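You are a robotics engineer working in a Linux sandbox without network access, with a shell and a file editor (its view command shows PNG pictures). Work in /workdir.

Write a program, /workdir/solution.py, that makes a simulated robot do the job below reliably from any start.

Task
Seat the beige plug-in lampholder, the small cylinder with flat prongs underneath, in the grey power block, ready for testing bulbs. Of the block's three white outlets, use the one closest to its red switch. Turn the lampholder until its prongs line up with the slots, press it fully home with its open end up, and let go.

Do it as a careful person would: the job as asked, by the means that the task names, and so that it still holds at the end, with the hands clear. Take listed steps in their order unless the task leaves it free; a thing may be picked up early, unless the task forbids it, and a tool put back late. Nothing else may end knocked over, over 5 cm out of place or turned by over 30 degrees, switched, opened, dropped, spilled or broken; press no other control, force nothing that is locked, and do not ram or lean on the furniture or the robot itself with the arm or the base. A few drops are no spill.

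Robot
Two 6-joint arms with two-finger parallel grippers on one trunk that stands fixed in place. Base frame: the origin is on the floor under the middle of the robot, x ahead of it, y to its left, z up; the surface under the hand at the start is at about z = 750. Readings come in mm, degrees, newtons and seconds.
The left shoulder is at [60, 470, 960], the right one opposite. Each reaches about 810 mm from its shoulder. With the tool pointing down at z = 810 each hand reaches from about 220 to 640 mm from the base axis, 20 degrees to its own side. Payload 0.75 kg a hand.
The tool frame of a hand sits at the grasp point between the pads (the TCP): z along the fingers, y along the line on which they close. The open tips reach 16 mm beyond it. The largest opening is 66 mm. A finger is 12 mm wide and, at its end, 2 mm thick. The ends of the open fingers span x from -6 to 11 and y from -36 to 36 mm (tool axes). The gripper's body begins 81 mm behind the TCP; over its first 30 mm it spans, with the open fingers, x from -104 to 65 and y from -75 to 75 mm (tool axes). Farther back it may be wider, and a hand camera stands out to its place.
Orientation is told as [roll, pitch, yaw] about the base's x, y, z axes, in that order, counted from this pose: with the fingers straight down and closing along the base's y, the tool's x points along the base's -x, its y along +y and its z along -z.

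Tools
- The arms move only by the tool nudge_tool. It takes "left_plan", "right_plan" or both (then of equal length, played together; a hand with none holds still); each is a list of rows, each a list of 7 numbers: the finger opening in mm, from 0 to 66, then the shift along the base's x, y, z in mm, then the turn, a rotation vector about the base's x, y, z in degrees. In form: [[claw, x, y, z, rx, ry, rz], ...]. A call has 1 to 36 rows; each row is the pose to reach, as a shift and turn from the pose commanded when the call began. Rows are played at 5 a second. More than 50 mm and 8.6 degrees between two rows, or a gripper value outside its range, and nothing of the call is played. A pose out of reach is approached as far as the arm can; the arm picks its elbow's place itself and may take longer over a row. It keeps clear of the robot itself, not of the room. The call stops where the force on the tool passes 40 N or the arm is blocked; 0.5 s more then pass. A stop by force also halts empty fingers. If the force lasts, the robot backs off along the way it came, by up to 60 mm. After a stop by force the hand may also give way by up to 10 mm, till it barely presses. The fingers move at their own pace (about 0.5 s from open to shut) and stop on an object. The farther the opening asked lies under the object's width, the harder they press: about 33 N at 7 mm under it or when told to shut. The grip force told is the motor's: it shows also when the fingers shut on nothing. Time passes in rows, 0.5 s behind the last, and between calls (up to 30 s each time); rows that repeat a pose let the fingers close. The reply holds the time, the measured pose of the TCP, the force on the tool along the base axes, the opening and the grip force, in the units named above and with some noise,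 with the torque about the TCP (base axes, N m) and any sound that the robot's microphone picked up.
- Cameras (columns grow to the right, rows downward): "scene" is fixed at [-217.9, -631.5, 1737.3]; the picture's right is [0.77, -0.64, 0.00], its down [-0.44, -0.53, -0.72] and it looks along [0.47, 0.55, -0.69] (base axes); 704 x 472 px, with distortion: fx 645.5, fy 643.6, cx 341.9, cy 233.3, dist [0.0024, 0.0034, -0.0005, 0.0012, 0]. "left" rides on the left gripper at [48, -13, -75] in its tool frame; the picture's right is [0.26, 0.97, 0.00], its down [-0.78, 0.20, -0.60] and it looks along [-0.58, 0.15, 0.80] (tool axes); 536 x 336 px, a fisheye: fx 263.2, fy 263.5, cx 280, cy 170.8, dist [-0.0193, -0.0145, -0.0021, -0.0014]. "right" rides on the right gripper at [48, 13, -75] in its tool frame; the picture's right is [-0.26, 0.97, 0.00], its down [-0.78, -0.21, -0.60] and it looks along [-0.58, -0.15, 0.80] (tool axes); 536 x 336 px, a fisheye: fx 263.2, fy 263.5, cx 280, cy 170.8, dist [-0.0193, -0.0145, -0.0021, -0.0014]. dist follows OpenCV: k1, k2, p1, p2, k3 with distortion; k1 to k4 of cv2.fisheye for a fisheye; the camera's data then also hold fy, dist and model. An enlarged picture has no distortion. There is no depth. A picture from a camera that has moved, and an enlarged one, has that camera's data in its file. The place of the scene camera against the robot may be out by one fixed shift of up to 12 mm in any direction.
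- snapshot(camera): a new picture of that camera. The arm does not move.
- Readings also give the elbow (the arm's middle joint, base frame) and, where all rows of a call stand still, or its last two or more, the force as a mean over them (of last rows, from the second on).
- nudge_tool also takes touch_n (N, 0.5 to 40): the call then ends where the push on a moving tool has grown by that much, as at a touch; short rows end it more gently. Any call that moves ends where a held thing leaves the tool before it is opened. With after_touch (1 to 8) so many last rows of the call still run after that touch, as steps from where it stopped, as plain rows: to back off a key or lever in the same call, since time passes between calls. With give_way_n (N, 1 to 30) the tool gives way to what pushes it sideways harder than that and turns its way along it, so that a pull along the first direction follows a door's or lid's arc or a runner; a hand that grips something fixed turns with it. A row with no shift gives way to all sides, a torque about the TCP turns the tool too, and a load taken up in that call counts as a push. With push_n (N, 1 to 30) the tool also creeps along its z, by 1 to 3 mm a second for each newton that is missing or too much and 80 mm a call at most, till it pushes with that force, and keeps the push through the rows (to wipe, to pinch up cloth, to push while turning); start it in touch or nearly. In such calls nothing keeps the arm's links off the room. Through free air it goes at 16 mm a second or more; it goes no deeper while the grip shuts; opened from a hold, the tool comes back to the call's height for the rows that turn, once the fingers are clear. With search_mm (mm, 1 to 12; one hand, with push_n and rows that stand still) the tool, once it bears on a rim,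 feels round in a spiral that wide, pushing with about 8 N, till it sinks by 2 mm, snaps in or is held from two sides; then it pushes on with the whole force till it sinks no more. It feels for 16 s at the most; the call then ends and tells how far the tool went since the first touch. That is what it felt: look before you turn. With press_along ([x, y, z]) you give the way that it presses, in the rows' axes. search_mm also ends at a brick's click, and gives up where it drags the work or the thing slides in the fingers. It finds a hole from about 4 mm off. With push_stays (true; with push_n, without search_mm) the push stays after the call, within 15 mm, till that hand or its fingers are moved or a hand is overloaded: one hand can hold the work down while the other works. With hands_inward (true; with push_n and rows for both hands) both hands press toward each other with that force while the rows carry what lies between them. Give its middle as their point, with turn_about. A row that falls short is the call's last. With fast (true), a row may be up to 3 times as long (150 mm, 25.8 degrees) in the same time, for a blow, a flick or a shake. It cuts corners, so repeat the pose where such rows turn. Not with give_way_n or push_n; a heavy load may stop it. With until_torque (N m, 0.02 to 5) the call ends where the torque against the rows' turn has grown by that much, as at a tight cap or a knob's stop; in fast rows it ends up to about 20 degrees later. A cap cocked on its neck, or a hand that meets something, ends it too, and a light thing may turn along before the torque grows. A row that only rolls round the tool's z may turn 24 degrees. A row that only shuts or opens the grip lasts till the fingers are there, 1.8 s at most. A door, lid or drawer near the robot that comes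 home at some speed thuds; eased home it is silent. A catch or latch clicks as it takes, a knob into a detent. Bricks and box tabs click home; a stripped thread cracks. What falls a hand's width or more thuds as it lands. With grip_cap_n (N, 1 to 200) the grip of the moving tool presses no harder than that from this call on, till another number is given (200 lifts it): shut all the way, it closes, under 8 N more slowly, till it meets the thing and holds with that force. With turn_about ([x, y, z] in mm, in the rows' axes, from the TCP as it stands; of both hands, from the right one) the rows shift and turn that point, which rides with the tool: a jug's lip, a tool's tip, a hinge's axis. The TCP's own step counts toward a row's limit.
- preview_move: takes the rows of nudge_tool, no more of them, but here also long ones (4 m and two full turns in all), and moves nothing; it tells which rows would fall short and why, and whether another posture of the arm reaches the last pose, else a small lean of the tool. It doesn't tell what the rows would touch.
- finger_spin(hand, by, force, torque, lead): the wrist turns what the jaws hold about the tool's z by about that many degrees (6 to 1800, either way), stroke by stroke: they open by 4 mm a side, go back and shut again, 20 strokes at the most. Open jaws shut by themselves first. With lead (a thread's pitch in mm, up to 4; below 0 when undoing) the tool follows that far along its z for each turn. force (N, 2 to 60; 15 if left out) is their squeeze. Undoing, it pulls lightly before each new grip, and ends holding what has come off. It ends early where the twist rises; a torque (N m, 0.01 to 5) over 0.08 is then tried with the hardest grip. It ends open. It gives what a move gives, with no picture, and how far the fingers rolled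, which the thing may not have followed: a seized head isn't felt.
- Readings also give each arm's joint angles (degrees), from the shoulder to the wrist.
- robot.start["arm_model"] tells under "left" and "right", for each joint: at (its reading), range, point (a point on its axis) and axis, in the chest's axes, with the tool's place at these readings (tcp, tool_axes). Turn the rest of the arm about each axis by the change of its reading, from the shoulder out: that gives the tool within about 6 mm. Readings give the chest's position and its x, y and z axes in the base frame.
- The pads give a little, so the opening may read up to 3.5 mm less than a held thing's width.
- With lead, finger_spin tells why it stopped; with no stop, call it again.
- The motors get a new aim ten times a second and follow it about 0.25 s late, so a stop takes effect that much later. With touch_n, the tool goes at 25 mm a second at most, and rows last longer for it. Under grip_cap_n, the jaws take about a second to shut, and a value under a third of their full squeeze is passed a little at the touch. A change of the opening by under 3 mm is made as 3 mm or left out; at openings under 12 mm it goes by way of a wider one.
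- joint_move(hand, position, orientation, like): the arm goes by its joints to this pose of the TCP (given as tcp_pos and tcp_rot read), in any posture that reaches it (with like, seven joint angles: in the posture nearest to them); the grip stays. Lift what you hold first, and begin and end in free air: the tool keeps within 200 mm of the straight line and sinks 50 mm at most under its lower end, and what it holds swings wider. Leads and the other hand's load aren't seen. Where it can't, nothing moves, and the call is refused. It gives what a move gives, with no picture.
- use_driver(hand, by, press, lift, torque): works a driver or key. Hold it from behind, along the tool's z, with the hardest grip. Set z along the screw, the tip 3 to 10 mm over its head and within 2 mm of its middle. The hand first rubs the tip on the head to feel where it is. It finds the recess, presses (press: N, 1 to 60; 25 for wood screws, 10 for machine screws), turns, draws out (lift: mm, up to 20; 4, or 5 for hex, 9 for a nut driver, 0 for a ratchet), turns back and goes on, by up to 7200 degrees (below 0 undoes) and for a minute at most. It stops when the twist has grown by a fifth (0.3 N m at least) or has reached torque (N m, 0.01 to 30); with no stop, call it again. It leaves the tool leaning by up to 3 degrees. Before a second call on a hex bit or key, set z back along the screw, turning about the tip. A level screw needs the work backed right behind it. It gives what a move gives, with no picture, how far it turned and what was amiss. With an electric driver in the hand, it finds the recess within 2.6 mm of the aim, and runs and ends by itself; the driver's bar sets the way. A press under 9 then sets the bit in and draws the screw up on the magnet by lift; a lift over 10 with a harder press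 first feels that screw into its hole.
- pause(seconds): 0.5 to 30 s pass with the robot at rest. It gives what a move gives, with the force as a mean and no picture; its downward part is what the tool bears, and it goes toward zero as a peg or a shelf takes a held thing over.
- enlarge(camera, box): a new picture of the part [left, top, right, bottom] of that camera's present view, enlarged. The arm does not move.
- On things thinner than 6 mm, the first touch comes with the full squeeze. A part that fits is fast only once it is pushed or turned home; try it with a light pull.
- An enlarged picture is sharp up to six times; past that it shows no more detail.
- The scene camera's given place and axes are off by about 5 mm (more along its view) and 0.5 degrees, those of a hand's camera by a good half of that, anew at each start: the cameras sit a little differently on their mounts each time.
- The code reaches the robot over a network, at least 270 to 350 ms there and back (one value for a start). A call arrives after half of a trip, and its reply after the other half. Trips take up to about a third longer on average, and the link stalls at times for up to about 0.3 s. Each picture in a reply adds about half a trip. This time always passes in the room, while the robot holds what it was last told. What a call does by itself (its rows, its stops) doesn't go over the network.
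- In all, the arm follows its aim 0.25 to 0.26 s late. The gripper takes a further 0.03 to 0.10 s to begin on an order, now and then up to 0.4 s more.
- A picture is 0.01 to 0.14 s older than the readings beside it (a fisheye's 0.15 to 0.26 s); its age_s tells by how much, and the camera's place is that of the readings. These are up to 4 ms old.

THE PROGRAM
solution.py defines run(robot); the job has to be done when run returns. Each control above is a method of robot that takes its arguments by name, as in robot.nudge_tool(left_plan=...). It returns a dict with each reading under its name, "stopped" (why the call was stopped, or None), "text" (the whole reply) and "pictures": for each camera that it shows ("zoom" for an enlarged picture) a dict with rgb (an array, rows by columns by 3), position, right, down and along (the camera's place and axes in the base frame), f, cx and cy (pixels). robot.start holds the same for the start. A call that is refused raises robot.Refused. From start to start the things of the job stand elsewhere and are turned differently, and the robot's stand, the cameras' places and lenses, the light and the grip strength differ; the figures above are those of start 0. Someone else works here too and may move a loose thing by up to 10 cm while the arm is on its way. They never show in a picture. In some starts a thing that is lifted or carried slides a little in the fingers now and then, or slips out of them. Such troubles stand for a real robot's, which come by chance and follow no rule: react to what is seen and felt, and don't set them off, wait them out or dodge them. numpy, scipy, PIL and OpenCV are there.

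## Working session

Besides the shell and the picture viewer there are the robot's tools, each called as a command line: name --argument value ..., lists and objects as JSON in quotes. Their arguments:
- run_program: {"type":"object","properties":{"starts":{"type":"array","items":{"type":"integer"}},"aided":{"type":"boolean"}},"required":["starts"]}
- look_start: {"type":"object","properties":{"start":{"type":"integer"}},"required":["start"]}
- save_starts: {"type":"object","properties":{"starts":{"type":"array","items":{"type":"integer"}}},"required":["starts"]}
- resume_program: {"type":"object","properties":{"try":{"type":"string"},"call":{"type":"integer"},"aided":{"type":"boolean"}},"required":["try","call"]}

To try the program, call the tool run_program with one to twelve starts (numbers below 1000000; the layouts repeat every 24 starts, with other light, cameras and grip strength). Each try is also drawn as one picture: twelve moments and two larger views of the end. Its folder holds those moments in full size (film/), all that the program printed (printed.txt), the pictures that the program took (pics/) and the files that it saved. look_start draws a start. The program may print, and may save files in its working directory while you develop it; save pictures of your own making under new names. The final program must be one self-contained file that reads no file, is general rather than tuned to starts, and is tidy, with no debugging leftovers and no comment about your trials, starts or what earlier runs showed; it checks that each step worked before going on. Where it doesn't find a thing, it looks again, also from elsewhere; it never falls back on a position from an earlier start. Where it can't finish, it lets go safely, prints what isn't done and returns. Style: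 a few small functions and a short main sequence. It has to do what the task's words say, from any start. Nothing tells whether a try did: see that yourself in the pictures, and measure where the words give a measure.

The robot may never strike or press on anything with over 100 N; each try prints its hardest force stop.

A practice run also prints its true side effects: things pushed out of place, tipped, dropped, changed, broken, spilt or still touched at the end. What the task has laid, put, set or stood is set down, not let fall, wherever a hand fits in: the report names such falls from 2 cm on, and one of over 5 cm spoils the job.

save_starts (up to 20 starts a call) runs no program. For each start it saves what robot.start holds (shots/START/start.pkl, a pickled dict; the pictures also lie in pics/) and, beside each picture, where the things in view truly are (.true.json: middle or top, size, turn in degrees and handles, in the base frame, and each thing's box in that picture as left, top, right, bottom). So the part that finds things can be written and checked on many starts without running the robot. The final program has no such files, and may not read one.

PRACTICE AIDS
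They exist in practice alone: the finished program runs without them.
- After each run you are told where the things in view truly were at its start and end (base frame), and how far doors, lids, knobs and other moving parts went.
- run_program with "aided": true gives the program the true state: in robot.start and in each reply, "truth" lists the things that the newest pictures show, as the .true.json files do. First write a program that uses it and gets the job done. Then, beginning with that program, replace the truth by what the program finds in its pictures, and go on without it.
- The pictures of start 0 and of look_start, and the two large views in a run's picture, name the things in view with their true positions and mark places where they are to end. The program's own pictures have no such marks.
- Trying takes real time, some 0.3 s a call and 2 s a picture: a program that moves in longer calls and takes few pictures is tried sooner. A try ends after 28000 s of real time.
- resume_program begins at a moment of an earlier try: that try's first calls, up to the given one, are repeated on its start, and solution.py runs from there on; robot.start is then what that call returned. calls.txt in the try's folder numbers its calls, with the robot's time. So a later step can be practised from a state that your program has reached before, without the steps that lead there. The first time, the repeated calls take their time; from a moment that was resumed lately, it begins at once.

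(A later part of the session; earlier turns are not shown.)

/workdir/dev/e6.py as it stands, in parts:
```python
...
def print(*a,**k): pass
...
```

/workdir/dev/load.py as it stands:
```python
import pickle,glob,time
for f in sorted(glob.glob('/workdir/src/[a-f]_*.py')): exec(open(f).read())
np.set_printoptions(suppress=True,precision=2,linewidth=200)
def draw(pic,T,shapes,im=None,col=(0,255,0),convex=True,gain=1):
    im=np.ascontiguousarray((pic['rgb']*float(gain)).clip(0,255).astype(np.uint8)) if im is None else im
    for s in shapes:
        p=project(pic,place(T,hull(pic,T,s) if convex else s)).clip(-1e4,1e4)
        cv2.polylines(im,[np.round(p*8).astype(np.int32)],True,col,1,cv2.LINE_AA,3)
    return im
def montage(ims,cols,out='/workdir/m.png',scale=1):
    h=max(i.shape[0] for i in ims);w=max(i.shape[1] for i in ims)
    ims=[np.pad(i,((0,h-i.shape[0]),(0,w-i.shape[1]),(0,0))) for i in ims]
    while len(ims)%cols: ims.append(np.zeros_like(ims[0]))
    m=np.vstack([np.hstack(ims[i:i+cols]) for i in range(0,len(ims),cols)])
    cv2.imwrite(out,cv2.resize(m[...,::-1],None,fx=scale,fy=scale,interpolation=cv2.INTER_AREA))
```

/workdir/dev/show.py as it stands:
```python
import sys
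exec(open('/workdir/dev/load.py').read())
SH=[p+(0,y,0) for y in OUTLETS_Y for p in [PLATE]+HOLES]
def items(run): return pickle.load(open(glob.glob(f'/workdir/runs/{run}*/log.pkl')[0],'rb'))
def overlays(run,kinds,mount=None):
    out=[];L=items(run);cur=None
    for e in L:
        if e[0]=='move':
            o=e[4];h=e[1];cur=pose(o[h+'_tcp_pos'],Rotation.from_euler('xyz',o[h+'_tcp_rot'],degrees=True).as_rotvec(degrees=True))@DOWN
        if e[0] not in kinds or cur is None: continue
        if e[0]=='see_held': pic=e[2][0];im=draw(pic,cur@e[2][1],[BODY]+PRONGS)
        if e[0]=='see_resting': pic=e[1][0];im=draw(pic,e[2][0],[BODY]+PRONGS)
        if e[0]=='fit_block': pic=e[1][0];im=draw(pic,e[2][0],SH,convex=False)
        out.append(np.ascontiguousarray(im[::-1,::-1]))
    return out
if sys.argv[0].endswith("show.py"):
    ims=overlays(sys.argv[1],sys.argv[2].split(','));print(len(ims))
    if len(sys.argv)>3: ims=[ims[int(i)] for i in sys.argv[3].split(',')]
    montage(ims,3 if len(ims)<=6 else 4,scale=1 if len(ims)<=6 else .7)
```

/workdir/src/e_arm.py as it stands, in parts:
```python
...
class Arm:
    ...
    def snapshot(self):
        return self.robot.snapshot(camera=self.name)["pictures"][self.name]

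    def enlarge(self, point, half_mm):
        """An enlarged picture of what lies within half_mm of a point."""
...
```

```bash
cd /workdir && ls runs/035_start15/pics | head -70 | tr '\n' ' '; python3 dev/show.py 035_start15 fit_block 14,15,16,17
```

```text
000_left.json 000_left.png 000_right.json 000_right.png 000_scene.json 000_scene.png 003_right.json 003_right.png 006_right.json 006_right.png 007_zoom.json 007_zoom.png 011_zoom.json 011_zoom.png 012_zoom.json 012_zoom.png 014_zoom.json 014_zoom.png 021_zoom.json 021_zoom.png 022_zoom.json 022_zoom.png 024_zoom.json 024_zoom.png 027_zoom.json 027_zoom.png 029_zoom.json 029_zoom.png 033_zoom.json 033_zoom.png 034_right.json 034_right.png 044_zoom.json 044_zoom.png 045_right.json 045_right.png 048_zoom.json 048_zoom.png 051_zoom.json 051_zoom.png 054_zoom.json 054_zoom.png 057_zoom.json 057_zoom.png 059_zoom.json 059_zoom.png 061_zoom.json 061_zoom.png 064_zoom.json 064_zoom.png 066_zoom.json 066_zoom.png 069_zoom.json 069_zoom.png 071_zoom.json 071_zoom.png 073_zoom.json 073_zoom.png 076_zoom.json 076_zoom.png 078_zoom.json 078_zoom.png 081_zoom.json 081_zoom.png 083_zoom.json 083_zoom.png 092_right.json 092_right.png 094_right.json 094_right.png 20
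```

```bash
cd /workdir && cat > solution.py <<'EOF'
import numpy as np
def show(o): print(o['time'],o['right_tcp_pos'],o['right_tcp_rot'],o['right_contact_force'],o['right_moment'],o['right_joint angles'],o.get('heard'),(o['stopped'] or '')[:60])
def run(robot):
    show(robot.start)
    robot.snapshot(camera='right');robot.enlarge(camera='scene',box=[300,180,480,340])
    for i in range(8):
        show(robot.nudge_tool(right_plan=[[49.0, -4.17, -0.15, 5.36, 0.21, -0.06, -0.03]]))
        if i%2: robot.snapshot(camera='right')
EOF
```

```text
(no output)
```

resume_program --try "035_start15" --call 70 --aided true

```text
start 15: the program ran to its end; ended at 115 s after 14 calls; force stops 2, the hardest at 40 N; side effects: none; picture: runs/036_start15/film.png
truly, at the start (base frame, mm): plug-in lampholder middle [375.0, -35.0, 778.0], turned -112.0 degrees; right bench outlet middle [490.0, 5.0, 781.0], turned -90.0 degrees; dimmer knob middle [490.0, -163.0, 797.0], turned to 135.0 degrees (shut -135.0, open 135.0); pliers middle [433.0, -199.0, 758.0], turned 88.0 degrees; power block switch middle [490.0, -92.0, 794.0], turned to -12.0 degrees (shut -12.0, open 12.0); insulating tape middle [500.0, -272.0, 759.0], turned -90.0 degrees; reset button middle [480.0, -34.0, 792.0], slid to -0.0 (shut 0.0, open 3.0); test button middle [500.0, -34.0, 792.0], slid to -0.0 (shut 0.0, open 3.0); cross screwdriver middle [595.0, -175.0, 765.0], turned -84.0 degrees; voltage pen button middle [588.0, 36.0, 770.0], slid to -0.0 (shut 0.0, open 2.0); battery cap middle [575.0, 123.0, 759.0], turned 99.0 degrees; outlet tester middle [578.0, 209.0, 763.0], turned -107.0 degrees; voltage pen middle [585.0, 50.0, 759.0], turned 99.0 degrees; sponge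 middle [600.0, -470.0, 816.0]; chrome cover plate middle [700.0, -30.0, 760.0], turned -90.0 degrees
truly, at the end (base frame, mm): plug-in lampholder middle [490.0, 5.0, 802.0], turned -85.0 degrees; right bench outlet middle [490.0, 5.0, 781.0], turned -90.0 degrees; reset button middle [480.0, -34.0, 792.0], slid to -0.0 (shut 0.0, open 3.0); test button middle [500.0, -34.0, 792.0], slid to -0.0 (shut 0.0, open 3.0); power block switch middle [490.0, -92.0, 794.0], turned to -12.0 degrees (shut -12.0, open 12.0); voltage pen button middle [588.0, 36.0, 770.0], slid to -0.0 (shut 0.0, open 2.0); voltage pen middle [585.0, 50.0, 759.0], turned 99.0 degrees; dimmer knob middle [490.0, -163.0, 797.0], turned to 135.0 degrees (shut -135.0, open 135.0); battery cap middle [575.0, 123.0, 759.0], turned 99.0 degrees; pliers middle [433.0, -199.0, 758.0], turned 88.0 degrees; cross screwdriver middle [595.0, -175.0, 765.0], turned -84.0 degrees; outlet tester middle [578.0, 209.0, 763.0], turned -107.0 degrees; chrome cover plate middle [700.0, -30.0, 760.0], turned -90.0 degrees; insulating tape middle [500.0, -272.0, 759.0], turned -90.0 degrees; fourth lampholder middle [529.0, 503.0, 767.0], turned to 0.0 degrees (shut -2.0, open 2.0); insulation offcut middle [822.0, 80.0, 765.0], turned 108.0 degrees
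truly, parts that move: dimmer knob turns from -135 (shut) to 135 (open) degrees: 135 at the start, 135 to 135 on the way, 135 at the end; power block switch turns from -12 (shut) to 12 (open) degrees: -12 at the start, -12 to -12 on the way, -12 at the end; reset button slides from 0 (shut) to 3 (open) mm: -0 at the start, -0 to 0.4 on the way, -0 at the end; test button slides from 0 (shut) to 3 (open) mm: -0 at the start, -0 to -0 on the way, -0 at the end; voltage pen button slides from 0 (shut) to 2 (open) mm: -0 at the start, -0 to -0 on the way, -0 at the end; fourth lampholder turns from -2 (shut) to 2 (open) degrees: 0 at the start, 0 to 0 on the way, 0 at the end
103.0 [484.7, 15.6, 820.7] [-6.0, -67.9, 11.2] [-3.2, -6.5, 4.9] [-0.04, -0.12, -0.03] [62.9, 57.4, 0.0, 68.5, -88.8, 52.0, 116.7] None 
105.0 [481.5, 14.9, 817.2] [-6.6, -67.4, 11.9] [7.9, 9.8, -2.6] [0.11, 0.16, 0.43] [63.2, 57.4, 0.0, 69.0, -88.4, 52.0, 116.6] None 
106.5 [474.9, 14.8, 812.8] [-9.0, -67.0, 14.6] [-4.5, -4.5, 0.9] [-0.18, -0.25, -0.28] [63.8, 57.3, 0.0, 70.0, -88.6, 52.2, 116.6] None stopped in row 1 (right hand): the force on the tool passed 
108.0 [474.5, 14.3, 812.5] [-9.3, -66.9, 14.9] [11.7, 19.4, -7.0] [0.05, 0.05, 0.04] [63.8, 57.2, 0.0, 70.3, -88.6, 52.2, 116.6] None 
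109.0 [470.4, 13.3, 813.5] [-8.7, -66.9, 14.3] [12.2, 19.4, -8.3] [0.1, 0.28, 0.4] [64.1, 56.6, 0.0, 71.3, -88.8, 52.5, 117.4] None 
110.6 [466.3, 12.0, 814.7] [-8.7, -66.7, 13.9] [10.7, 18.3, -11.0] [0.11, 0.16, 0.48] [64.5, 56.1, 0.0, 72.0, -88.2, 52.9, 117.5] None 
111.6 [462.4, 11.2, 819.3] [-8.8, -66.6, 14.0] [10.2, 18.1, -11.0] [0.11, 0.17, 0.41] [64.9, 55.1, 0.0, 73.1, -88.0, 53.2, 117.5] None 
113.1 [457.4, 10.8, 825.3] [-8.1, -66.7, 13.5] [9.9, 17.8, -9.8] [0.06, 0.15, 0.48] [65.3, 53.8, 0.0, 74.3, -87.8, 53.4, 117.8] None 
114.2 [452.8, 11.5, 830.5] [-7.9, -66.8, 13.2] [9.4, 18.3, -9.5] [0.18, 0.36, 0.3] [65.8, 52.9, 0.0, 75.1, -87.5, 53.9, 117.8] None
```

```bash
cd /workdir && awk '/^take (left|right)/{f=1} f{print} /^lay_down/{if(f)exit}' runs/035_start16/verbose.txt | cut -c1-210 | sed 's/   */ /g'
```

```text
take left
 42 nudge l 58.9 step [ 0. 0. 0. 108.1 0. 0. 0. ] -> [450.8, 21.6, 927.3] [13.7, 18.8, -111.7] F [-3.4, 5.4, 0.1] w 34.3 
 44 joint l 60.8 step None -> [489.7, 25.9, 928.8] [34.3, 11.5, -81.9] F [-0.5, 1.5, 3.9] w 34.3 
 45 joint l 62.3 step None -> [517.2, 21.1, 946.5] [44.0, -6.4, -65.5] F [-3.4, 3.9, 2.9] w 34.3 
 46 joint l 63.8 step None -> [535.3, 4.8, 961.2] [43.7, -28.1, -53.5] F [-2.6, 3.3, 2.6] w 34.3 
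 47 joint l 65.2 step None -> [530.4, -24.0, 963.1] [32.3, -42.3, -41.4] F [-1.7, 3.1, 3.4] w 34.3 
 48 joint l 66.7 step None -> [510.4, -48.9, 950.1] [14.2, -44.9, -25.5] F [-2.1, 3.1, 2.3] w 34.3 
 49 nudge l 68.0 step [ 0. 0.2 -4.9 -13.5 -2.5 -1.4 -0.5] -> [505.8, -53.3, 945.9] [10.6, -44.1, -22.7] F [-1.7, 1.6, 3.3] w 34.3 
 50 nudge l 69.2 step [ 0. -2.8 -2. 1.1 -0.1 0. -0.5] -> [502.0, -58.1, 942.9] [7.8, -43.4, -21.0] F [-0.9, 1.6, 3.3] w 34.3 
 51 nudge l 70.5 step [ 0. -2.7 -1.8 1.1 -0.1 0.1 -0.5] -> [501.9, -58.2, 942.5] [7.8, -43.4, -21.0] F [0.0, -0.1, 3.6] w 34.3 
see_held pic [[25.2 0.5 10.1] z[-93. -1. -37.] yaw81] truth ([498.0, -59.0, 932.0], 98.0, 25)
fit_block see_block None
 54 nudge l 73.5 step [ 0. -2.8 -22. 2.3 -0.2 -0. -0.4] -> [493.1, -70.2, 940.3] [4.8, -43.3, -20.1] F [-0.6, 0.1, 3.3] w 34.3 
 55 nudge l 74.8 step [ 0. -2.9 -2. 1.2 -0.1 0. -0.5] -> [493.0, -70.3, 939.9] [4.9, -43.3, -20.2] F [-0.5, -0.6, 3.5] w 34.3 
 56 nudge l 76.0 step [ 0. -3. -2. 1.2 -0.1 0. -0.5] -> [482.8, -85.2, 942.2] [3.2, -44.3, -21.2] F [-0.4, 0.0, 2.3] w 34.3 
see_held pic [[25.3 0.9 10.2] z[-93. -1. -37.] yaw81] truth ([479.0, -86.0, 931.0], 94.0, 23)
fit_block see_block None
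 59 nudge l 80.5 step [ 0. 11.5 92.4 -5.2 0.3 0.5 1.4] -> [482.6, -85.4, 940.9] [3.3, -44.3, -21.3] F [0.0, 2.5, -1.2] w 34.3 stopped in row 8 (left hand): the arm was blocked; the commanded pose is now
carry_to_outlet SETBACK stopped in row 8 (left hand): the arm was blocked; the commanded pose is now the measured one
insert SETBACK stopped in row 8 (left hand): the arm was blocked; the commanded pose is now the measured one
 61 joint l 84.6 step None -> [462.0, -45.6, 881.6] [3.1, -65.5, -25.3] F [9.5, -18.7, -8.0] w 34.3 
 62 nudge l 86.4 step [ 0. -3.9 3. -53.8 0.6 0.1 -0.6] -> [458.0, -46.0, 856.3] [0.7, -66.9, -24.2] F [3.3, -3.4, 5.4] w 34.3 
 63 nudge l 88.5 step [ 0. 7.1 -10. 62.1 -5.2 -2.4 0.7] -> [462.4, -51.2, 884.1] [-4.4, -68.7, -18.8] F [-0.7, 2.4, -8.2] w 34.3 
 64 nudge l 90.1 step [ 0. -1.4 2. -44.9 3.1 1.2 -0.4] -> [462.2, -51.9, 870.6] [-2.3, -69.0, -21.3] F [-3.7, 5.3, 4.8] w 34.3 
see_held pic [[25.1 0.9 10. ] z[-94. -1. -35.] yaw95] truth ([460.0, -63.0, 860.0], 90.0, 2)
fit_block see_block [[540.5 -33.3 782.5] z[ 2. 3. 100.] yaw93]
 67 nudge l 94.2 step [ 0. 40.9 20.2 -27.7 -1.2 1.8 36.6] -> [498.3, -33.6, 842.7] [-3.9, -67.5, 12.8] F [-11.5, 28.1, 5.4] w 34.3 
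 68 nudge l 95.6 step [ 0. 12.1 12.2 -2.1 0.2 0.3 1.6] -> [509.0, -21.3, 837.8] [-3.0, -67.3, 13.7] F [6.7, -12.4, -0.9] w 34.3 
 69 nudge l 96.9 step [ 0. -0.4 0.9 -2. 0.2 0.3 0.2] -> [508.6, -20.6, 838.8] [-2.8, -67.1, 13.9] F [-14.5, 28.0, 6.8] w 34.3 
see_held pic [[24.7 0.7 10.6] z[-92. -1. -40.] yaw79] truth ([510.0, -28.0, 831.0], 125.0, 1)
fit_block see_both [[539.3 -37.6 782.4] z[ 2. 3. 100.] yaw92]
REL tips [-30.2 17.5 12.8] rot [ 0.6 -2.1 36.3] lag [ -0.3 10.8 -23.2 3.4 7.3 -9.9] ([510.0, -28.0, 831.0], 125.0, 1)
carry_to_outlet [[539.3 -37.6 782.4] z[ 2. 3. 100.] yaw92]
 71 nudge l 102.5 step [ 0. 26.4 -11.3 30.1 -5. 4.7 -41.9] -> [534.4, -29.6, 843.9] [-13.6, -60.4, -17.9] F [10.9, -14.3, -12.1] w 34.3 
see_held pic [[24.7 0.6 10.8] z[-92. -1. -40.] yaw81] truth ([530.0, -40.0, 831.0], 83.0, 8)
fit_block see_both [[541.9 -36.1 788. ] z[ 3. 3. 100.] yaw92]
REL tips [-13.3 4.9 12.7] rot [-1. 6.1 -9.3] lag [ 0.7 -1.4 -2.8 9.2 3.6 -7.6] ([530.0, -40.0, 831.0], 83.0, 8)
 73 nudge l 106.8 step [ 0. -1.6 -6.2 -37.7 3.1 1.6 5.4] -> [534.0, -34.6, 830.9] [-10.8, -59.6, -15.3] F [-9.7, 14.9, 7.8] w 34.3 
see_held pic [[24.7 0.5 10.1] z[-92. -1. -39.] yaw81] truth ([530.0, -45.0, 819.0], 88.0, 9)
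fit_block see_both [[541.3 -35.8 787. ] z[ 3. 3. 100.] yaw92]
REL tips [-13.9 1. 0.8] rot [ 0.6 7. -2.8] lag [ 0.9 1.8 -5.1 7.4 4.7 -6. ] ([530.0, -45.0, 819.0], 88.0, 9)
 75 nudge l 116.2 step [ 0. -6.9 5.5 -34.9 1.8 0.8 -1.3] -> [541.1, -34.7, 830.3] [-9.9, -61.8, -16.7] F [10.5, -6.5, 9.0] w 34.3 
fit_block see_plugged [[542. -35.6 787.1] z[ 3. 3. 100.] yaw92]
DEPTH 0.7 off [-3.1 0.4] grip [-0.7 0.2 -1.7] ([537.0, -45.0, 818.0], 87.0, 3)
 77 nudge l 119.1 step [ 0. 2.2 -3.5 82.1 -2.8 -5.2 -1.6] -> [528.9, -33.4, 851.8] [-7.8, -62.6, -20.6] F [13.5, -15.5, -10.8] w 34.3 
 78 nudge l 120.8 step [ 0. 10.2 1.7 -37.8 0.9 2.1 -0.7] -> [538.3, -32.2, 839.5] [-8.8, -61.7, -20.6] F [-11.3, 11.1, 8.7] w 34.3 
 79 nudge l 122.0 step [ 0. -7.9 -7.7 -1.3 0.1 -0. -0.7] -> [531.6, -38.8, 838.7] [-9.0, -61.7, -21.0] F [-8.8, 13.2, 8.4] w 34.3 
 80 nudge l 123.5 step [ 0. 11.5 14.8 -6. -0. 1.4 4.3] -> [540.4, -27.4, 832.9] [-9.9, -60.4, -16.3] F [-7.7, 9.9, 6.5] w 34.3 
see_held pic [[22.1 0.8 12. ] z[-85. -2. -53.] yaw79] truth ([538.0, -38.0, 822.0], 87.0, 3)
fit_block see_both [[542.1 -35.8 787.7] z[ 3. 3. 100.] yaw92]
REL tips [-2.3 5.9 3.8] rot [-2.7 -2.3 -4.7] lag [ 0.5 1.5 -4.5 7.1 4.3 -5.5] ([538.0, -38.0, 822.0], 87.0, 3)
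 82 nudge l 127.8 step [ 0. -3.9 -5. -10.9 3.4 9.6 0.6] -> [541.8, -31.1, 830.7] [-9.4, -51.0, -15.5] F [-11.8, 16.9, 7.9] w 34.3 
see_held pic [[23.3 0.5 12. ] z[-87. -1. -50.] yaw77] truth ([538.0, -39.0, 819.0], 89.0, 8)
fit_block see_both [[540.2 -37.5 787.9] z[ 3. 3. 100.] yaw92]
REL tips [-6.7 6.3 1. ] rot [ 1.1 8.3 -0. ] lag [ 0.8 2.3 -4.7 0.3 5.1 0.9] ([538.0, -39.0, 819.0], 89.0, 8)
 84 nudge l 137.1 step [ 0. -16.4 -7.6 -35.8 -0.3 -0.1 -5.2] -> [535.3, -47.4, 829.8] [-12.1, -54.5, -19.0] F [7.8, -10.8, 13.8] w 34.3 
slide_in SETBACK the lampholder is not on its outlet
insert SETBACK the lampholder is not on its outlet
 86 nudge l 139.8 step [ 0. 0. 0. 85.2 0. 0. 0. ] -> [521.6, -35.1, 844.1] [-7.7, -48.5, -22.1] F [5.1, -6.8, -8.7] w 34.3 
 88 joint l 141.6 step None -> [505.4, -24.6, 830.9] [24.6, -37.1, -63.7] F [2.3, -2.6, -4.7] w 34.3 
 89 joint l 143.1 step None -> [487.8, -16.8, 834.8] [36.2, -15.8, -90.7] F [6.4, -8.3, -8.1] w 34.3 
 90 joint l 144.6 step None -> [467.2, -9.2, 848.0] [34.8, 6.5, -114.1] F [1.2, -2.0, -8.9] w 34.3 
 91 joint l 146.0 step None -> [445.0, -2.5, 865.5] [22.6, 22.8, -142.3] F [3.0, -3.1, -8.3] w 34.3 
 92 joint l 147.5 step None -> [420.5, 3.8, 884.4] [2.8, 28.3, -177.6] F [9.8, -16.2, -4.9] w 34.3 
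 93 nudge l 150.3 step [ 0. -8.8 -2.4 -122.6 0.8 0.1 -1.3] -> [411.7, 0.6, 788.1] [4.0, 29.2, -178.4] F [2.2, -3.9, 4.3] w 34.3 
 94 nudge l 152.4 step [ 0. 10.4 -13.9 69.9 -4.5 -1.6 1. ] -> [416.8, -8.6, 826.6] [5.9, 29.2, -176.4] F [-1.1, 2.4, -8.6] w 34.3 
 95 nudge l 154.5 step [ 0. -5. 16.7 -66.5 4.3 1.6 -0.4] -> [415.4, 1.6, 791.0] [4.2, 29.3, -177.6] F [1.4, -5.4, 3.9] w 34.3 
 96 nudge l 155.5 step [ 0. 0. 0. -100. 0. 0. 0.] {'touch_n': 4} -> [414.2, 4.5, 788.4] [3.3, 28.8, -178.0] F [-4.3, 8.1, -1.4] w 34.3 stopped in row 1 (left hand): the force on the tool cha
 97 nudge l 157.3 step [49. 0. 0. 0. 0. 0. 0.] -> [414.4, 4.5, 788.6] [3.3, 28.9, -178.0] F [-2.5, 4.1, -1.0] w 49.3 
 98 nudge l 159.2 step [ 49. -14.5 1.2 51.2 0. 0. 0. ] -> [402.5, 8.1, 828.0] [2.3, 28.5, -178.3] F [10.8, -18.3, -6.2] w 49.3 
 99 nudge l 161.0 step [66. 0. 0. 87. 0. 0. 0.] -> [402.6, 5.6, 910.9] [1.3, 27.9, -179.1] F [-0.3, 2.6, -8.9] w 66.0 
lay_down None
```

```bash
cd /workdir && awk '/^take (left|right)/{f=1} f{print} /^lay_down/{if(f)exit}' runs/035_start18/verbose.txt | cut -c1-210 | sed 's/   */ /g'; echo;  awk '/^take (left|right)/{f=1} f{print} /^lay_down/{if(f)exit}' runs/035_start19/verbose.txt | cut -c1-210 | sed 's/   */ /g'
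```

```text
take right
 30 nudge r 42.4 step [ 0. 0. 0. 46.1 0. 0. 0. ] -> [251.2, -85.0, 915.0] [1.9, -46.2, 157.7] F [-2.2, -2.0, -9.5] w 34.0 
 31 joint r 44.1 step None -> [316.7, -48.7, 906.9] [0.0, -35.6, 113.4] F [13.0, 11.4, -3.9] w 34.0 
 32 joint r 45.9 step None -> [392.1, -50.3, 891.3] [0.1, -40.8, 67.4] F [14.6, 12.7, -6.2] w 34.0 
 33 nudge r 47.8 step [ 0. -0.9 -0. -46.8 0.2 0.1 -0.2] -> [393.4, -48.2, 866.3] [-0.8, -43.1, 67.8] F [2.5, 1.2, 4.5] w 34.0 
see_held pic [[15.7 0.3 22.3] z[-68. -1. -73.] yaw152] truth ([386.0, -33.0, 850.0], -88.0, 4)
fit_block see_block None
 36 nudge r 51.6 step [ 0. 22.2 44.2 6.5 0.6 -0.5 0.3] -> [413.3, -8.3, 866.0] [-0.8, -42.9, 67.4] F [-11.9, -11.6, 2.7] w 34.0 
see_held pic [[15.4 0.4 22.7] z[-68. -1. -73.] yaw151] truth ([406.0, 8.0, 851.0], -88.0, 4)
fit_block see_block None
 39 nudge r 55.3 step [ 0. -39.7 -42. 15. 1.1 -1.2 -0.3] -> [373.3, -48.6, 866.8] [-0.9, -43.0, 67.7] F [13.0, 11.8, -7.4] w 34.0 
see_held pic [[15.7 -0. 22.3] z[-68. -1. -73.] yaw151] truth ([366.0, -34.0, 851.0], -88.0, 4)
fit_block see_block None
carry_to_outlet SETBACK the outlet is not where it was expected
insert SETBACK the outlet is not where it was expected
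 43 nudge r 59.0 step [ 0. 0. 0. 48.2 0. 0. 0. ] -> [371.8, -51.2, 910.2] [-0.8, -42.6, 67.5] F [-1.8, -0.8, -10.9] w 34.0 
 44 joint r 60.4 step None -> [409.0, -9.7, 906.5] [-0.4, -41.8, 66.7] F [-12.2, -13.3, -0.3] w 34.0 
 45 nudge r 62.1 step [ 0. 0.9 -0.7 -44.8 0.4 -0.1 -0.4] -> [412.9, -7.3, 867.1] [-0.8, -42.8, 66.6] F [4.0, 3.0, 5.6] w 34.0 
see_held pic [[15.8 0. 22.5] z[-68. -1. -73.] yaw152] truth ([406.0, 9.0, 852.0], -89.0, 4)
fit_block see_block None
 48 nudge r 65.9 step [ 0. -37. -58.2 20. 1.5 -1.6 -0.1] -> [375.1, -66.8, 870.2] [-1.0, -43.1, 66.8] F [12.3, 11.3, -7.2] w 34.0 
see_held pic [[15.9 0. 22.3] z[-68. -1. -73.] yaw152] truth ([369.0, -52.0, 854.0], -89.0, 4)
fit_block see_block [[ 491.4 -111.6 781.2] z[ 5. -3. 100.] yaw86]
 51 nudge r 70.8 step [ 0. 110.7 -66.1 -41.3 1. 3.8 -1. ] -> [483.0, -132.6, 841.4] [4.1, -43.8, 62.0] F [-14.3, -6.5, 3.7] w 34.0 
see_held pic [[15.6 0.1 22.8] z[-69. -1. -73.] yaw153] truth ([476.0, -119.0, 822.0], -90.0, 1)
carry_to_outlet SETBACK the outlet does not show under the lampholder
insert SETBACK the outlet does not show under the lampholder
 53 nudge r 75.4 step [ 0. 0. 0. 73.6 0. 0. 0. ] -> [482.3, -133.9, 892.9] [5.5, -41.9, 61.0] F [-2.8, 0.9, -10.2] w 34.0 
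 54 joint r 77.2 step None -> [405.1, -86.8, 883.9] [-14.5, -19.5, 111.2] F [-5.6, -6.3, -7.5] w 34.0 
 55 joint r 79.2 step None -> [373.1, -57.4, 896.1] [-16.7, 12.8, 144.6] F [-9.8, -17.1, -1.9] w 34.0 
 56 joint r 81.0 step None -> [351.4, -4.5, 905.9] [0.9, 45.6, -178.8] F [-5.2, -19.5, 0.4] w 34.0 
 57 nudge r 83.5 step [ 0. -1.5 0.9 -96.9 0.4 0.2 0.1] -> [351.6, -1.7, 814.5] [-0.3, 46.0, -179.8] F [0.4, 5.7, 4.6] w 34.0 
 58 nudge r 84.9 step [ 0. 2.1 3.8 5.4 0.5 -0.6 -0.1] -> [351.9, -0.4, 814.7] [0.3, 46.3, -179.1] F [-5.1, -20.1, 5.0] w 34.0 
 59 nudge r 87.4 step [ 0. 0. 0. -100. 0. 0. 0.] {'touch_n': 4} -> [350.9, -1.2, 790.6] [0.5, 45.9, -178.9] F [-0.7, -2.2, -2.6] w 34.0 stopped in row 8 (right hand): the force on the tool c
 60 nudge r 89.3 step [49. 0. 0. 0. 0. 0. 0.] -> [351.3, -2.7, 791.5] [1.2, 46.1, -178.6] F [-1.9, -7.6, -1.4] w 49.0 
 61 nudge r 90.9 step [ 49. -21.6 0.1 45.8 0. 0. 0. ] -> [346.7, -6.0, 806.6] [2.4, 46.3, -178.3] F [11.0, 21.1, -11.9] w 49.0 
 62 nudge r 93.0 step [ 66. 0. 0. 108.4 0. 0. 0. ] -> [340.3, -0.8, 912.1] [2.9, 46.0, -177.0] F [0.5, -2.6, -9.0] w 65.9 
lay_down None

take right
 34 nudge r 46.8 step [ 0. 0. 0. 79.9 0. 0. 0. ] -> [375.8, 30.8, 915.2] [4.9, -45.5, 86.9] F [-1.2, -1.8, -9.7] w 33.7 
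 35 joint r 48.3 step None -> [397.4, -66.1, 892.5] [0.8, -45.7, 73.4] F [12.8, 11.8, -6.9] w 33.7 
 36 nudge r 50.2 step [ 0. 1.1 -1.9 -47.4 0.1 -0.1 -0.4] -> [399.7, -67.2, 866.9] [-0.8, -47.8, 74.2] F [1.5, 1.5, 4.7] w 33.7 
see_held pic [[16.5 1.2 21.4] z[-73. -2. -68.] yaw163] truth ([402.0, -58.0, 853.0], 89.0, 2)
fit_block see_block [[486.1 -99.9 783.7] z[ 2. -2. 100.] yaw89]
 39 nudge r 54.0 step [ 0. 86.2 -55. -17.8 0.2 -0.3 4.2] -> [482.2, -124.3, 842.6] [-0.2, -47.4, 77.0] F [-14.9, -6.7, 3.3] w 33.7 
see_held pic [[16.2 1.6 21.4] z[-72. -1. -69.] yaw162] truth ([483.0, -114.0, 829.0], 93.0, 1)
fit_block see_both [[ 487.9 -100.3 789.2] z[ 3. -2. 100.] yaw89]
REL tips [ -6.1 -18.5 10.6] rot [ 0.5 -1.5 0.4] lag [-0.3 -0.1 -1. -0.2 0.7 -0.2] ([483.0, -114.0, 829.0], 93.0, 1)
carry_to_outlet [[ 487.9 -100.3 789.2] z[ 3. -2. 100.] yaw89]
 41 nudge r 58.1 step [ 0. 9.9 10.2 -0.5 -0.6 7.7 -0.6] -> [492.4, -113.6, 842.0] [10.1, -44.7, 69.4] F [-17.0, -8.2, 2.6] w 33.7 
see_held pic [[15.9 1.1 21.1] z[-71. 1. -70.] yaw165] truth ([492.0, -103.0, 828.0], 92.0, 6)
fit_block see_both [[ 487. -100.3 789.9] z[ 3. -2. 100.] yaw89]
REL tips [ 0. -8.1 10. ] rot [ 0.1 5.3 -1.8] lag [-0.2 -0.3 -0.7 0.1 0.2 0. ] ([492.0, -103.0, 828.0], 92.0, 6)
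 43 nudge r 61.9 step [ 0. -1.2 3.4 -6.5 -0.1 0.4 2.3] -> [491.3, -110.8, 835.0] [11.1, -44.4, 70.6] F [-16.3, -7.3, 3.4] w 33.7 
see_held pic [[15.9 1.1 22.3] z[-72. -1. -69.] yaw161] truth ([490.0, -100.0, 821.0], 94.0, 7)
slide_in SETBACK the outlet does not show under the lampholder
insert SETBACK the outlet does not show under the lampholder
 46 nudge r 66.8 step [ 0. 0. 0. 80. 0. 0. 0.] -> [490.0, -111.8, 891.4] [13.1, -42.6, 69.4] F [-1.9, 0.4, -10.5] w 33.7 
 47 joint r 68.3 step None -> [398.6, -29.1, 890.1] [1.4, -43.6, 74.7] F [13.3, 12.5, -6.2] w 33.7 
 48 nudge r 70.1 step [ 0. -0.9 0.7 -45.2 0.3 -0.1 -0.1] -> [399.6, -26.6, 867.8] [-0.1, -45.9, 75.4] F [3.2, 1.3, 5.0] w 33.7 
see_held pic [[16.2 1.6 21.6] z[-73. -2. -68.] yaw163] truth ([401.0, -17.0, 855.0], 91.0, 2)
fit_block see_block None
 51 nudge r 73.8 step [ 0. -17. -79.6 17.5 1.5 -1.5 -0. ] -> [379.5, -107.1, 868.6] [-0.6, -46.0, 75.7] F [12.2, 11.8, -8.0] w 33.7 
see_held pic [[16.1 1.6 21.7] z[-73. -2. -68.] yaw163] truth ([381.0, -98.0, 855.0], 91.0, 2)
fit_block see_block [[487.9 -99.9 783.3] z[ 2. -2. 100.] yaw89]
 54 nudge r 77.9 step [ 0. 107.5 -17.8 -36.8 0.9 1.4 1.9] -> [484.5, -125.4, 842.8] [0.7, -47.9, 76.4] F [-15.5, -6.9, 3.9] w 33.7 
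see_held pic [[16. 1.6 21.6] z[-72. -1. -70.] yaw161] truth ([485.0, -115.0, 829.0], 93.0, 1)
fit_block see_both [[488. -99.8 789.2] z[ 3. -2. 100.] yaw89]
REL tips [ -4.3 -19.2 11.1] rot [ 0.9 -1. 1.6] lag [-0.2 -0.2 -1. -0.2 0.5 0.5] ([485.0, -115.0, 829.0], 93.0, 1)
carry_to_outlet [[488. -99.8 789.2] z[ 3. -2. 100.] yaw89]
 56 nudge r 81.8 step [ 0. 5.3 13.9 -0.3 -1. 7. -1. ] -> [491.8, -113.1, 842.3] [10.1, -45.1, 68.5] F [-15.0, -8.0, 3.6] w 33.7 
see_held pic [[16.3 2. 21.8] z[-72. -1. -69.] yaw164] truth ([491.0, -102.0, 828.0], 91.0, 6)
fit_block see_both [[ 486.8 -100.2 789.8] z[ 3. -2. 100.] yaw89]
REL tips [-1.4 -7.1 9.7] rot [ 0.3 6.1 -1.8] lag [ 0.2 -0.4 -0.8 -0.3 0.2 0.8] ([491.0, -102.0, 828.0], 91.0, 6)
 58 nudge r 85.6 step [ 0. -0.8 2.8 -5.8 -0.2 -1.1 2.9] -> [489.4, -110.1, 836.2] [9.0, -45.0, 72.2] F [-13.8, -7.9, 5.0] w 33.7 
see_held pic [[16. 1.1 22. ] z[-72. -0. -69.] yaw161] truth ([489.0, -100.0, 822.0], 94.0, 5)
slide_in SETBACK the outlet does not show under the lampholder
insert SETBACK the outlet does not show under the lampholder
 60 nudge r 90.0 step [ 0. 0. 0. 78.8 0. 0. 0. ] -> [488.5, -110.6, 890.6] [11.1, -43.4, 70.6] F [-3.0, -0.4, -8.9] w 33.7 
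 61 joint r 91.7 step None -> [414.9, -82.5, 879.2] [-9.5, -19.2, 114.4] F [-1.2, -1.0, -10.1] w 33.7 
 62 joint r 93.4 step None -> [383.9, -58.9, 885.2] [-13.7, 11.6, 144.3] F [-4.8, -8.4, -5.4] w 33.7 
 63 joint r 95.2 step None -> [356.8, -3.9, 906.1] [-4.1, 42.7, 176.9] F [-6.6, -19.3, 0.3] w 33.7 
 64 nudge r 97.6 step [ 0. -2. 1.3 -96.2 0.6 0.1 0.1] -> [356.5, 0.4, 815.2] [-5.4, 43.2, 176.4] F [1.1, 3.1, 4.5] w 33.7 
 65 nudge r 100.1 step [ 0. 0. 0. -100. 0. 0. 0.] {'touch_n': 4} -> [355.3, -2.8, 784.5] [-4.1, 43.1, 177.2] F [1.7, 3.7, -4.1] w 33.7 stopped in row 9 (right hand): the force on the tool ch
 66 nudge r 102.0 step [49. 0. 0. 0. 0. 0. 0.] -> [355.2, -3.0, 784.6] [-3.9, 43.1, 177.5] F [4.3, 9.8, -5.2] w 48.7 
 67 nudge r 103.8 step [ 49. -20.5 -1.1 46.9 0. 0. 0. ] -> [339.3, -6.5, 823.1] [-2.7, 43.1, 178.2] F [10.0, 18.4, -10.2] w 48.7 
 68 nudge r 105.8 step [66. 0. 0. 91.9 0. 0. 0. ] -> [334.7, -3.9, 912.3] [-1.9, 42.4, 179.1] F [1.0, -1.5, -9.7] w 65.7 
lay_down None
```

```bash
cd /workdir && cat > dev/j.py <<'EOF'
import pickle,sys,numpy as np
np.set_printoptions(suppress=True,precision=0,linewidth=200)
L=pickle.load(open(f'/workdir/runs/{sys.argv[1]}/log.pkl','rb'))
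for e in L:
    if e[0]=='move' and float(sys.argv[2])<=e[4]['time']<=float(sys.argv[3]):
        h=e[1];k=e[3];o=e[4]
        print(o['time'],e[2][:5],h[0],o[h+'_joint angles'],np.array(o[h+'_tcp_pos']),*(('like',np.array(k['like']),np.array(k['position'])) if 'like' in k else ()),o['text'][o['text'].rfind(']]')+2:].replace('\n',' ')[:200])
EOF
python3 dev/j.py 035_start16 40 104; python3 -c "
import pickle,glob
s=pickle.load(open(glob.glob('/workdir/shots/*/start.pkl')[0],'rb'));print(s['arm_model']['left']['range'],s['arm_model']['right']['range'])"; sed -n 40,62p runs/035_start16/calls.txt
```

```text
42.8 nudge l [58.5, 56.5, 0.0, 46.5, -23.9, 77.7, -50.0] [429.  20. 825.] 
45.1 nudge l [57.5, 60.3, 0.0, 45.3, -23.9, 75.4, -50.0] [438.  23. 793.] 
47.3 nudge l [56.6, 62.7, 0.0, 44.5, -23.0, 72.7, -49.8] [444.  22. 771.] 
49.4 nudge l [56.9, 64.1, 0.0, 42.2, -24.1, 74.0, -50.2] [446.  20. 770.] 
50.6 nudge l [57.0, 64.2, 0.0, 42.1, -24.2, 74.0, -50.3] [446.  20. 769.] 
51.9 nudge l [57.0, 64.8, 0.0, 40.8, -24.2, 75.0, -50.5] [447.  20. 769.] 
53.8 nudge l [56.8, 65.0, 0.0, 40.8, -24.3, 74.6, -50.5] [449.  20. 768.] 
55.8 nudge l [56.5, 61.8, 0.0, 39.5, -23.6, 81.2, -53.8] [447.  29. 807.] 
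58.9 nudge l [56.5, 63.4, 0.0, 13.1, -23.6, 101.5, -62.7] [451.  22. 927.] 
60.8 joint l [56.7, 71.4, 0.0, 0.9, -36.0, 99.3, -37.4] [490.  26. 929.] like [ 57.  59.   0.  26. -37.  88. -28.] [491.  26. 931.] 
62.3 joint l [56.6, 71.4, 0.0, 1.1, -42.4, 92.2, -13.9] [517.  21. 946.] like [ 58.  54.   0.  40. -51.  74.   6.] [519.  23. 940.] 
63.8 joint l [56.7, 71.5, 0.0, 1.2, -45.4, 84.4, 9.5] [535.   5. 961.] like [ 58.  50.   0.  53. -64.  61.  40.] [530.   9. 946.] 
65.2 joint l [57.8, 71.5, 0.0, 1.2, -43.2, 79.0, 26.5] [530. -24. 963.] like [ 59.  45.   0.  66. -78.  47.  75.] [519. -12. 940.] 
66.7 joint l [58.8, 71.5, 0.0, 1.2, -36.4, 77.7, 37.4] [510. -49. 950.] like [ 59.  41.   0.  79. -92.  33. 109.] [483. -30. 915.] 
68.0 nudge l [58.8, 71.6, 0.0, 1.3, -34.3, 77.6, 38.8] [506. -53. 946.] 
69.2 nudge l [58.8, 71.6, 0.0, 1.3, -32.6, 77.2, 39.7] [502. -58. 943.] 
70.5 nudge l [58.9, 71.6, 0.0, 1.3, -32.6, 77.2, 39.7] [502. -58. 942.] 
73.5 nudge l [59.6, 71.7, 0.0, 1.4, -30.9, 76.1, 40.4] [493. -70. 940.] 
74.8 nudge l [59.6, 71.7, 0.0, 1.4, -30.9, 76.0, 40.4] [493. -70. 940.] 
76.0 nudge l [60.7, 71.7, 0.0, 1.4, -30.4, 74.2, 40.4] [483. -85. 942.] 
80.5 nudge l [60.7, 71.8, 0.0, 1.4, -30.4, 74.1, 40.4] [483. -85. 941.]  stops so far: 1 stopped in row 8 (left hand): the arm was blocked; the commanded pose is now the measured one
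84.6 joint l [62.5, 45.1, 0.0, 78.2, -93.2, 36.4, 112.1] [462. -46. 882.] like [ 63.  42.   0.  79. -94.  36. 113.] [462. -50. 915.]  stops so far: 1
86.4 nudge l [62.6, 47.5, 0.0, 80.2, -102.4, 36.4, 122.6] [458. -46. 856.]  stops so far: 1
88.5 nudge l [62.6, 45.7, 0.0, 78.8, -100.9, 36.7, 121.5] [462. -51. 884.]  stops so far: 1
90.1 nudge l [62.6, 47.4, 0.0, 78.8, -103.3, 37.0, 123.4] [462. -52. 871.]  stops so far: 1
94.2 nudge l [64.3, 70.2, 0.0, 36.6, -72.0, 68.2, 101.5] [498. -34. 843.]  stops so far: 1
95.6 nudge l [63.0, 70.5, 0.0, 36.7, -71.8, 68.5, 101.6] [509. -21. 838.]  stops so far: 1
96.9 nudge l [63.0, 70.5, 0.0, 36.4, -71.4, 68.9, 101.3] [509. -21. 839.]  stops so far: 1
102.5 nudge l [50.8, 50.5, 0.0, 72.8, -102.6, 15.5, 119.1] [534. -30. 844.]  stops so far: 1
[[-175.0, 175.0], [-104.0, 70.0], [0.0, 0.0], [2.0, 178.0], [-175.0, 175.0], [-105.0, 126.0], [-175.0, 175.0]] [[-175.0, 175.0], [-104.0, 70.0], [0.0, 0.0], [2.0, 178.0], [-175.0, 175.0], [-105.0, 126.0], [-175.0, 175.0]]
40 56.2 s enlarge
41 56.8 s snapshot
42 58.9 s nudge_tool
43 60.8 s joint_move
44 62.3 s joint_move
45 63.8 s joint_move
46 65.2 s joint_move
47 66.7 s joint_move
48 68.0 s nudge_tool
49 69.2 s nudge_tool
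50 70.5 s nudge_tool
51 70.8 s enlarge
52 71.5 s snapshot
53 73.5 s nudge_tool
54 74.8 s nudge_tool
55 76.0 s nudge_tool
56 76.4 s enlarge
57 77.0 s snapshot
58 80.5 s nudge_tool
59 80.9 s snapshot
60 84.6 s joint_move
61 86.4 s nudge_tool
62 88.5 s nudge_tool
```

```bash
cd /workdir && grep -c . runs/035_start18/calls.txt; grep -v "nudge_tool$\|enlarge$\|snapshot$\|joint_move$" runs/035_start18/calls.txt | head; for r in 035_start17 035_start18 035_start19 034_start13; do echo $r; awk '/^take (left|right)/{print "---"; f=6} f>0{print; f--}' runs/$r/verbose.txt | cut -c1-170 | sed 's/   */ /g' | head -20; done
```

```text
186
035_start17
---
take left
 37 nudge l 49.1 step [ 0. 0. 0. 45.1 0. 0. 0. ] -> [351.9, 119.9, 914.3] [-0.4, -55.0, -131.7] F [-1.2, 1.1, -9.7] w 34.3 
 39 joint l 51.2 step None -> [417.3, -3.6, 925.4] [21.8, -57.9, -118.3] F [-12.2, 10.8, 2.7] w 34.3 
 40 joint l 53.0 step None -> [451.4, -63.3, 942.7] [12.6, -64.6, -79.8] F [-9.4, 12.1, 5.2] w 33.5 
 44 joint l 56.1 step None -> [480.7, -30.4, 916.2] [12.1, -56.2, -52.1] F [-7.6, 13.4, 3.7] w 33.5 
 45 joint l 57.4 step None -> [448.2, -38.1, 904.0] [0.5, -51.5, -32.4] F [-8.0, 14.1, 1.4] w 33.5 
035_start18
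---
take right
 30 nudge r 42.4 step [ 0. 0. 0. 46.1 0. 0. 0. ] -> [251.2, -85.0, 915.0] [1.9, -46.2, 157.7] F [-2.2, -2.0, -9.5] w 34.0 
 31 joint r 44.1 step None -> [316.7, -48.7, 906.9] [0.0, -35.6, 113.4] F [13.0, 11.4, -3.9] w 34.0 
 32 joint r 45.9 step None -> [392.1, -50.3, 891.3] [0.1, -40.8, 67.4] F [14.6, 12.7, -6.2] w 34.0 
 33 nudge r 47.8 step [ 0. -0.9 -0. -46.8 0.2 0.1 -0.2] -> [393.4, -48.2, 866.3] [-0.8, -43.1, 67.8] F [2.5, 1.2, 4.5] w 34.0 
see_held pic [[15.7 0.3 22.3] z[-68. -1. -73.] yaw152] truth ([386.0, -33.0, 850.0], -88.0, 4)
---
take right
 99 nudge r 147.5 step [ 0. 0. 0. 93.1 0. 0. 0. ] -> [341.8, 2.4, 914.4] [-11.5, -4.0, -180.0] F [-2.2, -2.7, -9.6] w 34.0 
 100 joint r 152.1 step None -> [353.8, -9.7, 886.2] [-9.3, -2.1, -80.3] F [10.6, 16.7, -3.4] w 34.0 
 101 nudge r 154.6 step [ 0. 1.1 0.5 -90.9 0.5 -0.1 -0. ] -> [356.3, -7.2, 820.9] [-7.2, 0.3, -80.5] F [3.5, 6.0, 5.4] w 34.0 
 102 nudge r 157.9 step [ 0. 0. 0. -100. 0. 0. 0.] {'touch_n': 4} -> [357.1, -7.3, 780.8] [-7.1, 0.3, -80.5] F [-4.1, -7.0, -0.5] w 33.9 stopped in ro
 103 nudge r 159.9 step [49. 0. 0. 0. 0. 0. 0.] -> [357.4, -7.8, 780.9] [-7.1, 0.2, -80.4] F [-0.7, -2.3, -0.8] w 48.9 
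---
take right
 135 nudge r 204.2 step [ 0. 0. 0. 89.7 0. 0. 0. ] -> [360.2, -8.8, 914.3] [4.0, 36.9, -78.0] F [-1.8, -1.4, -9.6] w 34.0 
 136 joint r 206.1 step None -> [426.5, -75.6, 905.3] [32.6, 4.6, -45.1] F [13.9, 15.1, -2.8] w 34.0 
 137 joint r 207.8 step None -> [456.1, -119.7, 902.7] [28.2, -31.7, -11.8] F [12.5, 14.0, -5.0] w 34.0 
 142 joint r 211.5 step None -> [429.7, -86.4, 911.7] [27.4, 6.2, -48.1] F [-7.7, -9.2, -0.5] w 34.0 
035_start19
---
take right
 34 nudge r 46.8 step [ 0. 0. 0. 79.9 0. 0. 0. ] -> [375.8, 30.8, 915.2] [4.9, -45.5, 86.9] F [-1.2, -1.8, -9.7] w 33.7 
 35 joint r 48.3 step None -> [397.4, -66.1, 892.5] [0.8, -45.7, 73.4] F [12.8, 11.8, -6.9] w 33.7 
 36 nudge r 50.2 step [ 0. 1.1 -1.9 -47.4 0.1 -0.1 -0.4] -> [399.7, -67.2, 866.9] [-0.8, -47.8, 74.2] F [1.5, 1.5, 4.7] w 33.7 
see_held pic [[16.5 1.2 21.4] z[-73. -2. -68.] yaw163] truth ([402.0, -58.0, 853.0], 89.0, 2)
fit_block see_block [[486.1 -99.9 783.7] z[ 2. -2. 100.] yaw89]
---
take right
 88 nudge r 133.4 step [ 0. 0. 0. 90.3 0. 0. 0. ] -> [357.9, -8.8, 914.5] [-16.1, -2.5, 179.3] F [-1.4, -1.2, -9.9] w 34.1 
 89 joint r 137.9 step None -> [360.8, -12.3, 889.9] [8.4, -2.3, -79.9] F [0.9, 0.5, -6.2] w 34.1 
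 90 nudge r 140.3 step [ 0. -0.3 -0.3 -92.4 -0. -0.3 -0.1] -> [362.8, -9.8, 820.2] [10.1, -0.6, -80.0] F [3.0, 4.9, 5.1] w 34.1 
 91 nudge r 143.6 step [ 0. 0. 0. -100. 0. 0. 0.] {'touch_n': 4} -> [363.1, -8.8, 780.2] [10.5, -0.3, -80.1] F [2.7, 5.5, -0.3] w 34.1 stopped in row 
 92 nudge r 145.4 step [49. 0. 0. 0. 0. 0. 0.] -> [362.9, -9.5, 780.1] [10.4, -0.5, -80.1] F [-0.9, -2.2, -0.3] w 49.1 
---
take right
 122 nudge r 185.1 step [ 0. 0. 0. 87.8 0. 0. 0. ] -> [367.8, -8.9, 913.9] [1.3, 35.3, -78.7] F [-1.7, -0.4, -9.6] w 34.3 
 123 joint r 186.8 step None -> [435.4, -63.3, 903.6] [27.6, 9.9, -55.6] F [14.6, 16.1, -2.6] w 34.3 
 124 joint r 188.5 step None -> [480.6, -88.9, 899.9] [36.4, -19.3, -34.6] F [14.1, 14.8, -4.2] w 34.3 
 125 joint r 190.1 step None -> [490.8, -107.0, 899.4] [20.7, -43.3, -1.6] F [12.3, 14.0, -6.5] w 34.2 
034_start13
---
take right
 29 nudge r 41.1 step [ 0. 0. 0. 75.6 0. 0. 0. ] -> [420.6, -27.1, 912.4] [-3.6, -45.9, 16.8] F [1.5, 1.6, -10.0] w 33.8 
 31 joint r 43.2 step None -> [474.4, -37.2, 917.3] [-12.7, -54.6, 48.2] F [9.5, 14.4, -7.2] w 33.8 
 35 joint r 46.1 step None -> [423.5, -23.0, 905.9] [-1.0, -52.5, 65.5] F [10.2, 12.7, -7.9] w 33.8 
 36 joint r 47.4 step None -> [407.2, -69.5, 892.2] [-2.5, -45.9, 77.9] F [11.2, 11.0, -8.2] w 33.8 
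 37 nudge r 49.0 step [ 0. 1.6 -1.3 -44.9 0. -0.3 -0.2] -> [409.5, -69.0, 867.4] [-4.7, -47.7, 79.4] F [1.1, -0.8, 6.1] w 33.8 
```

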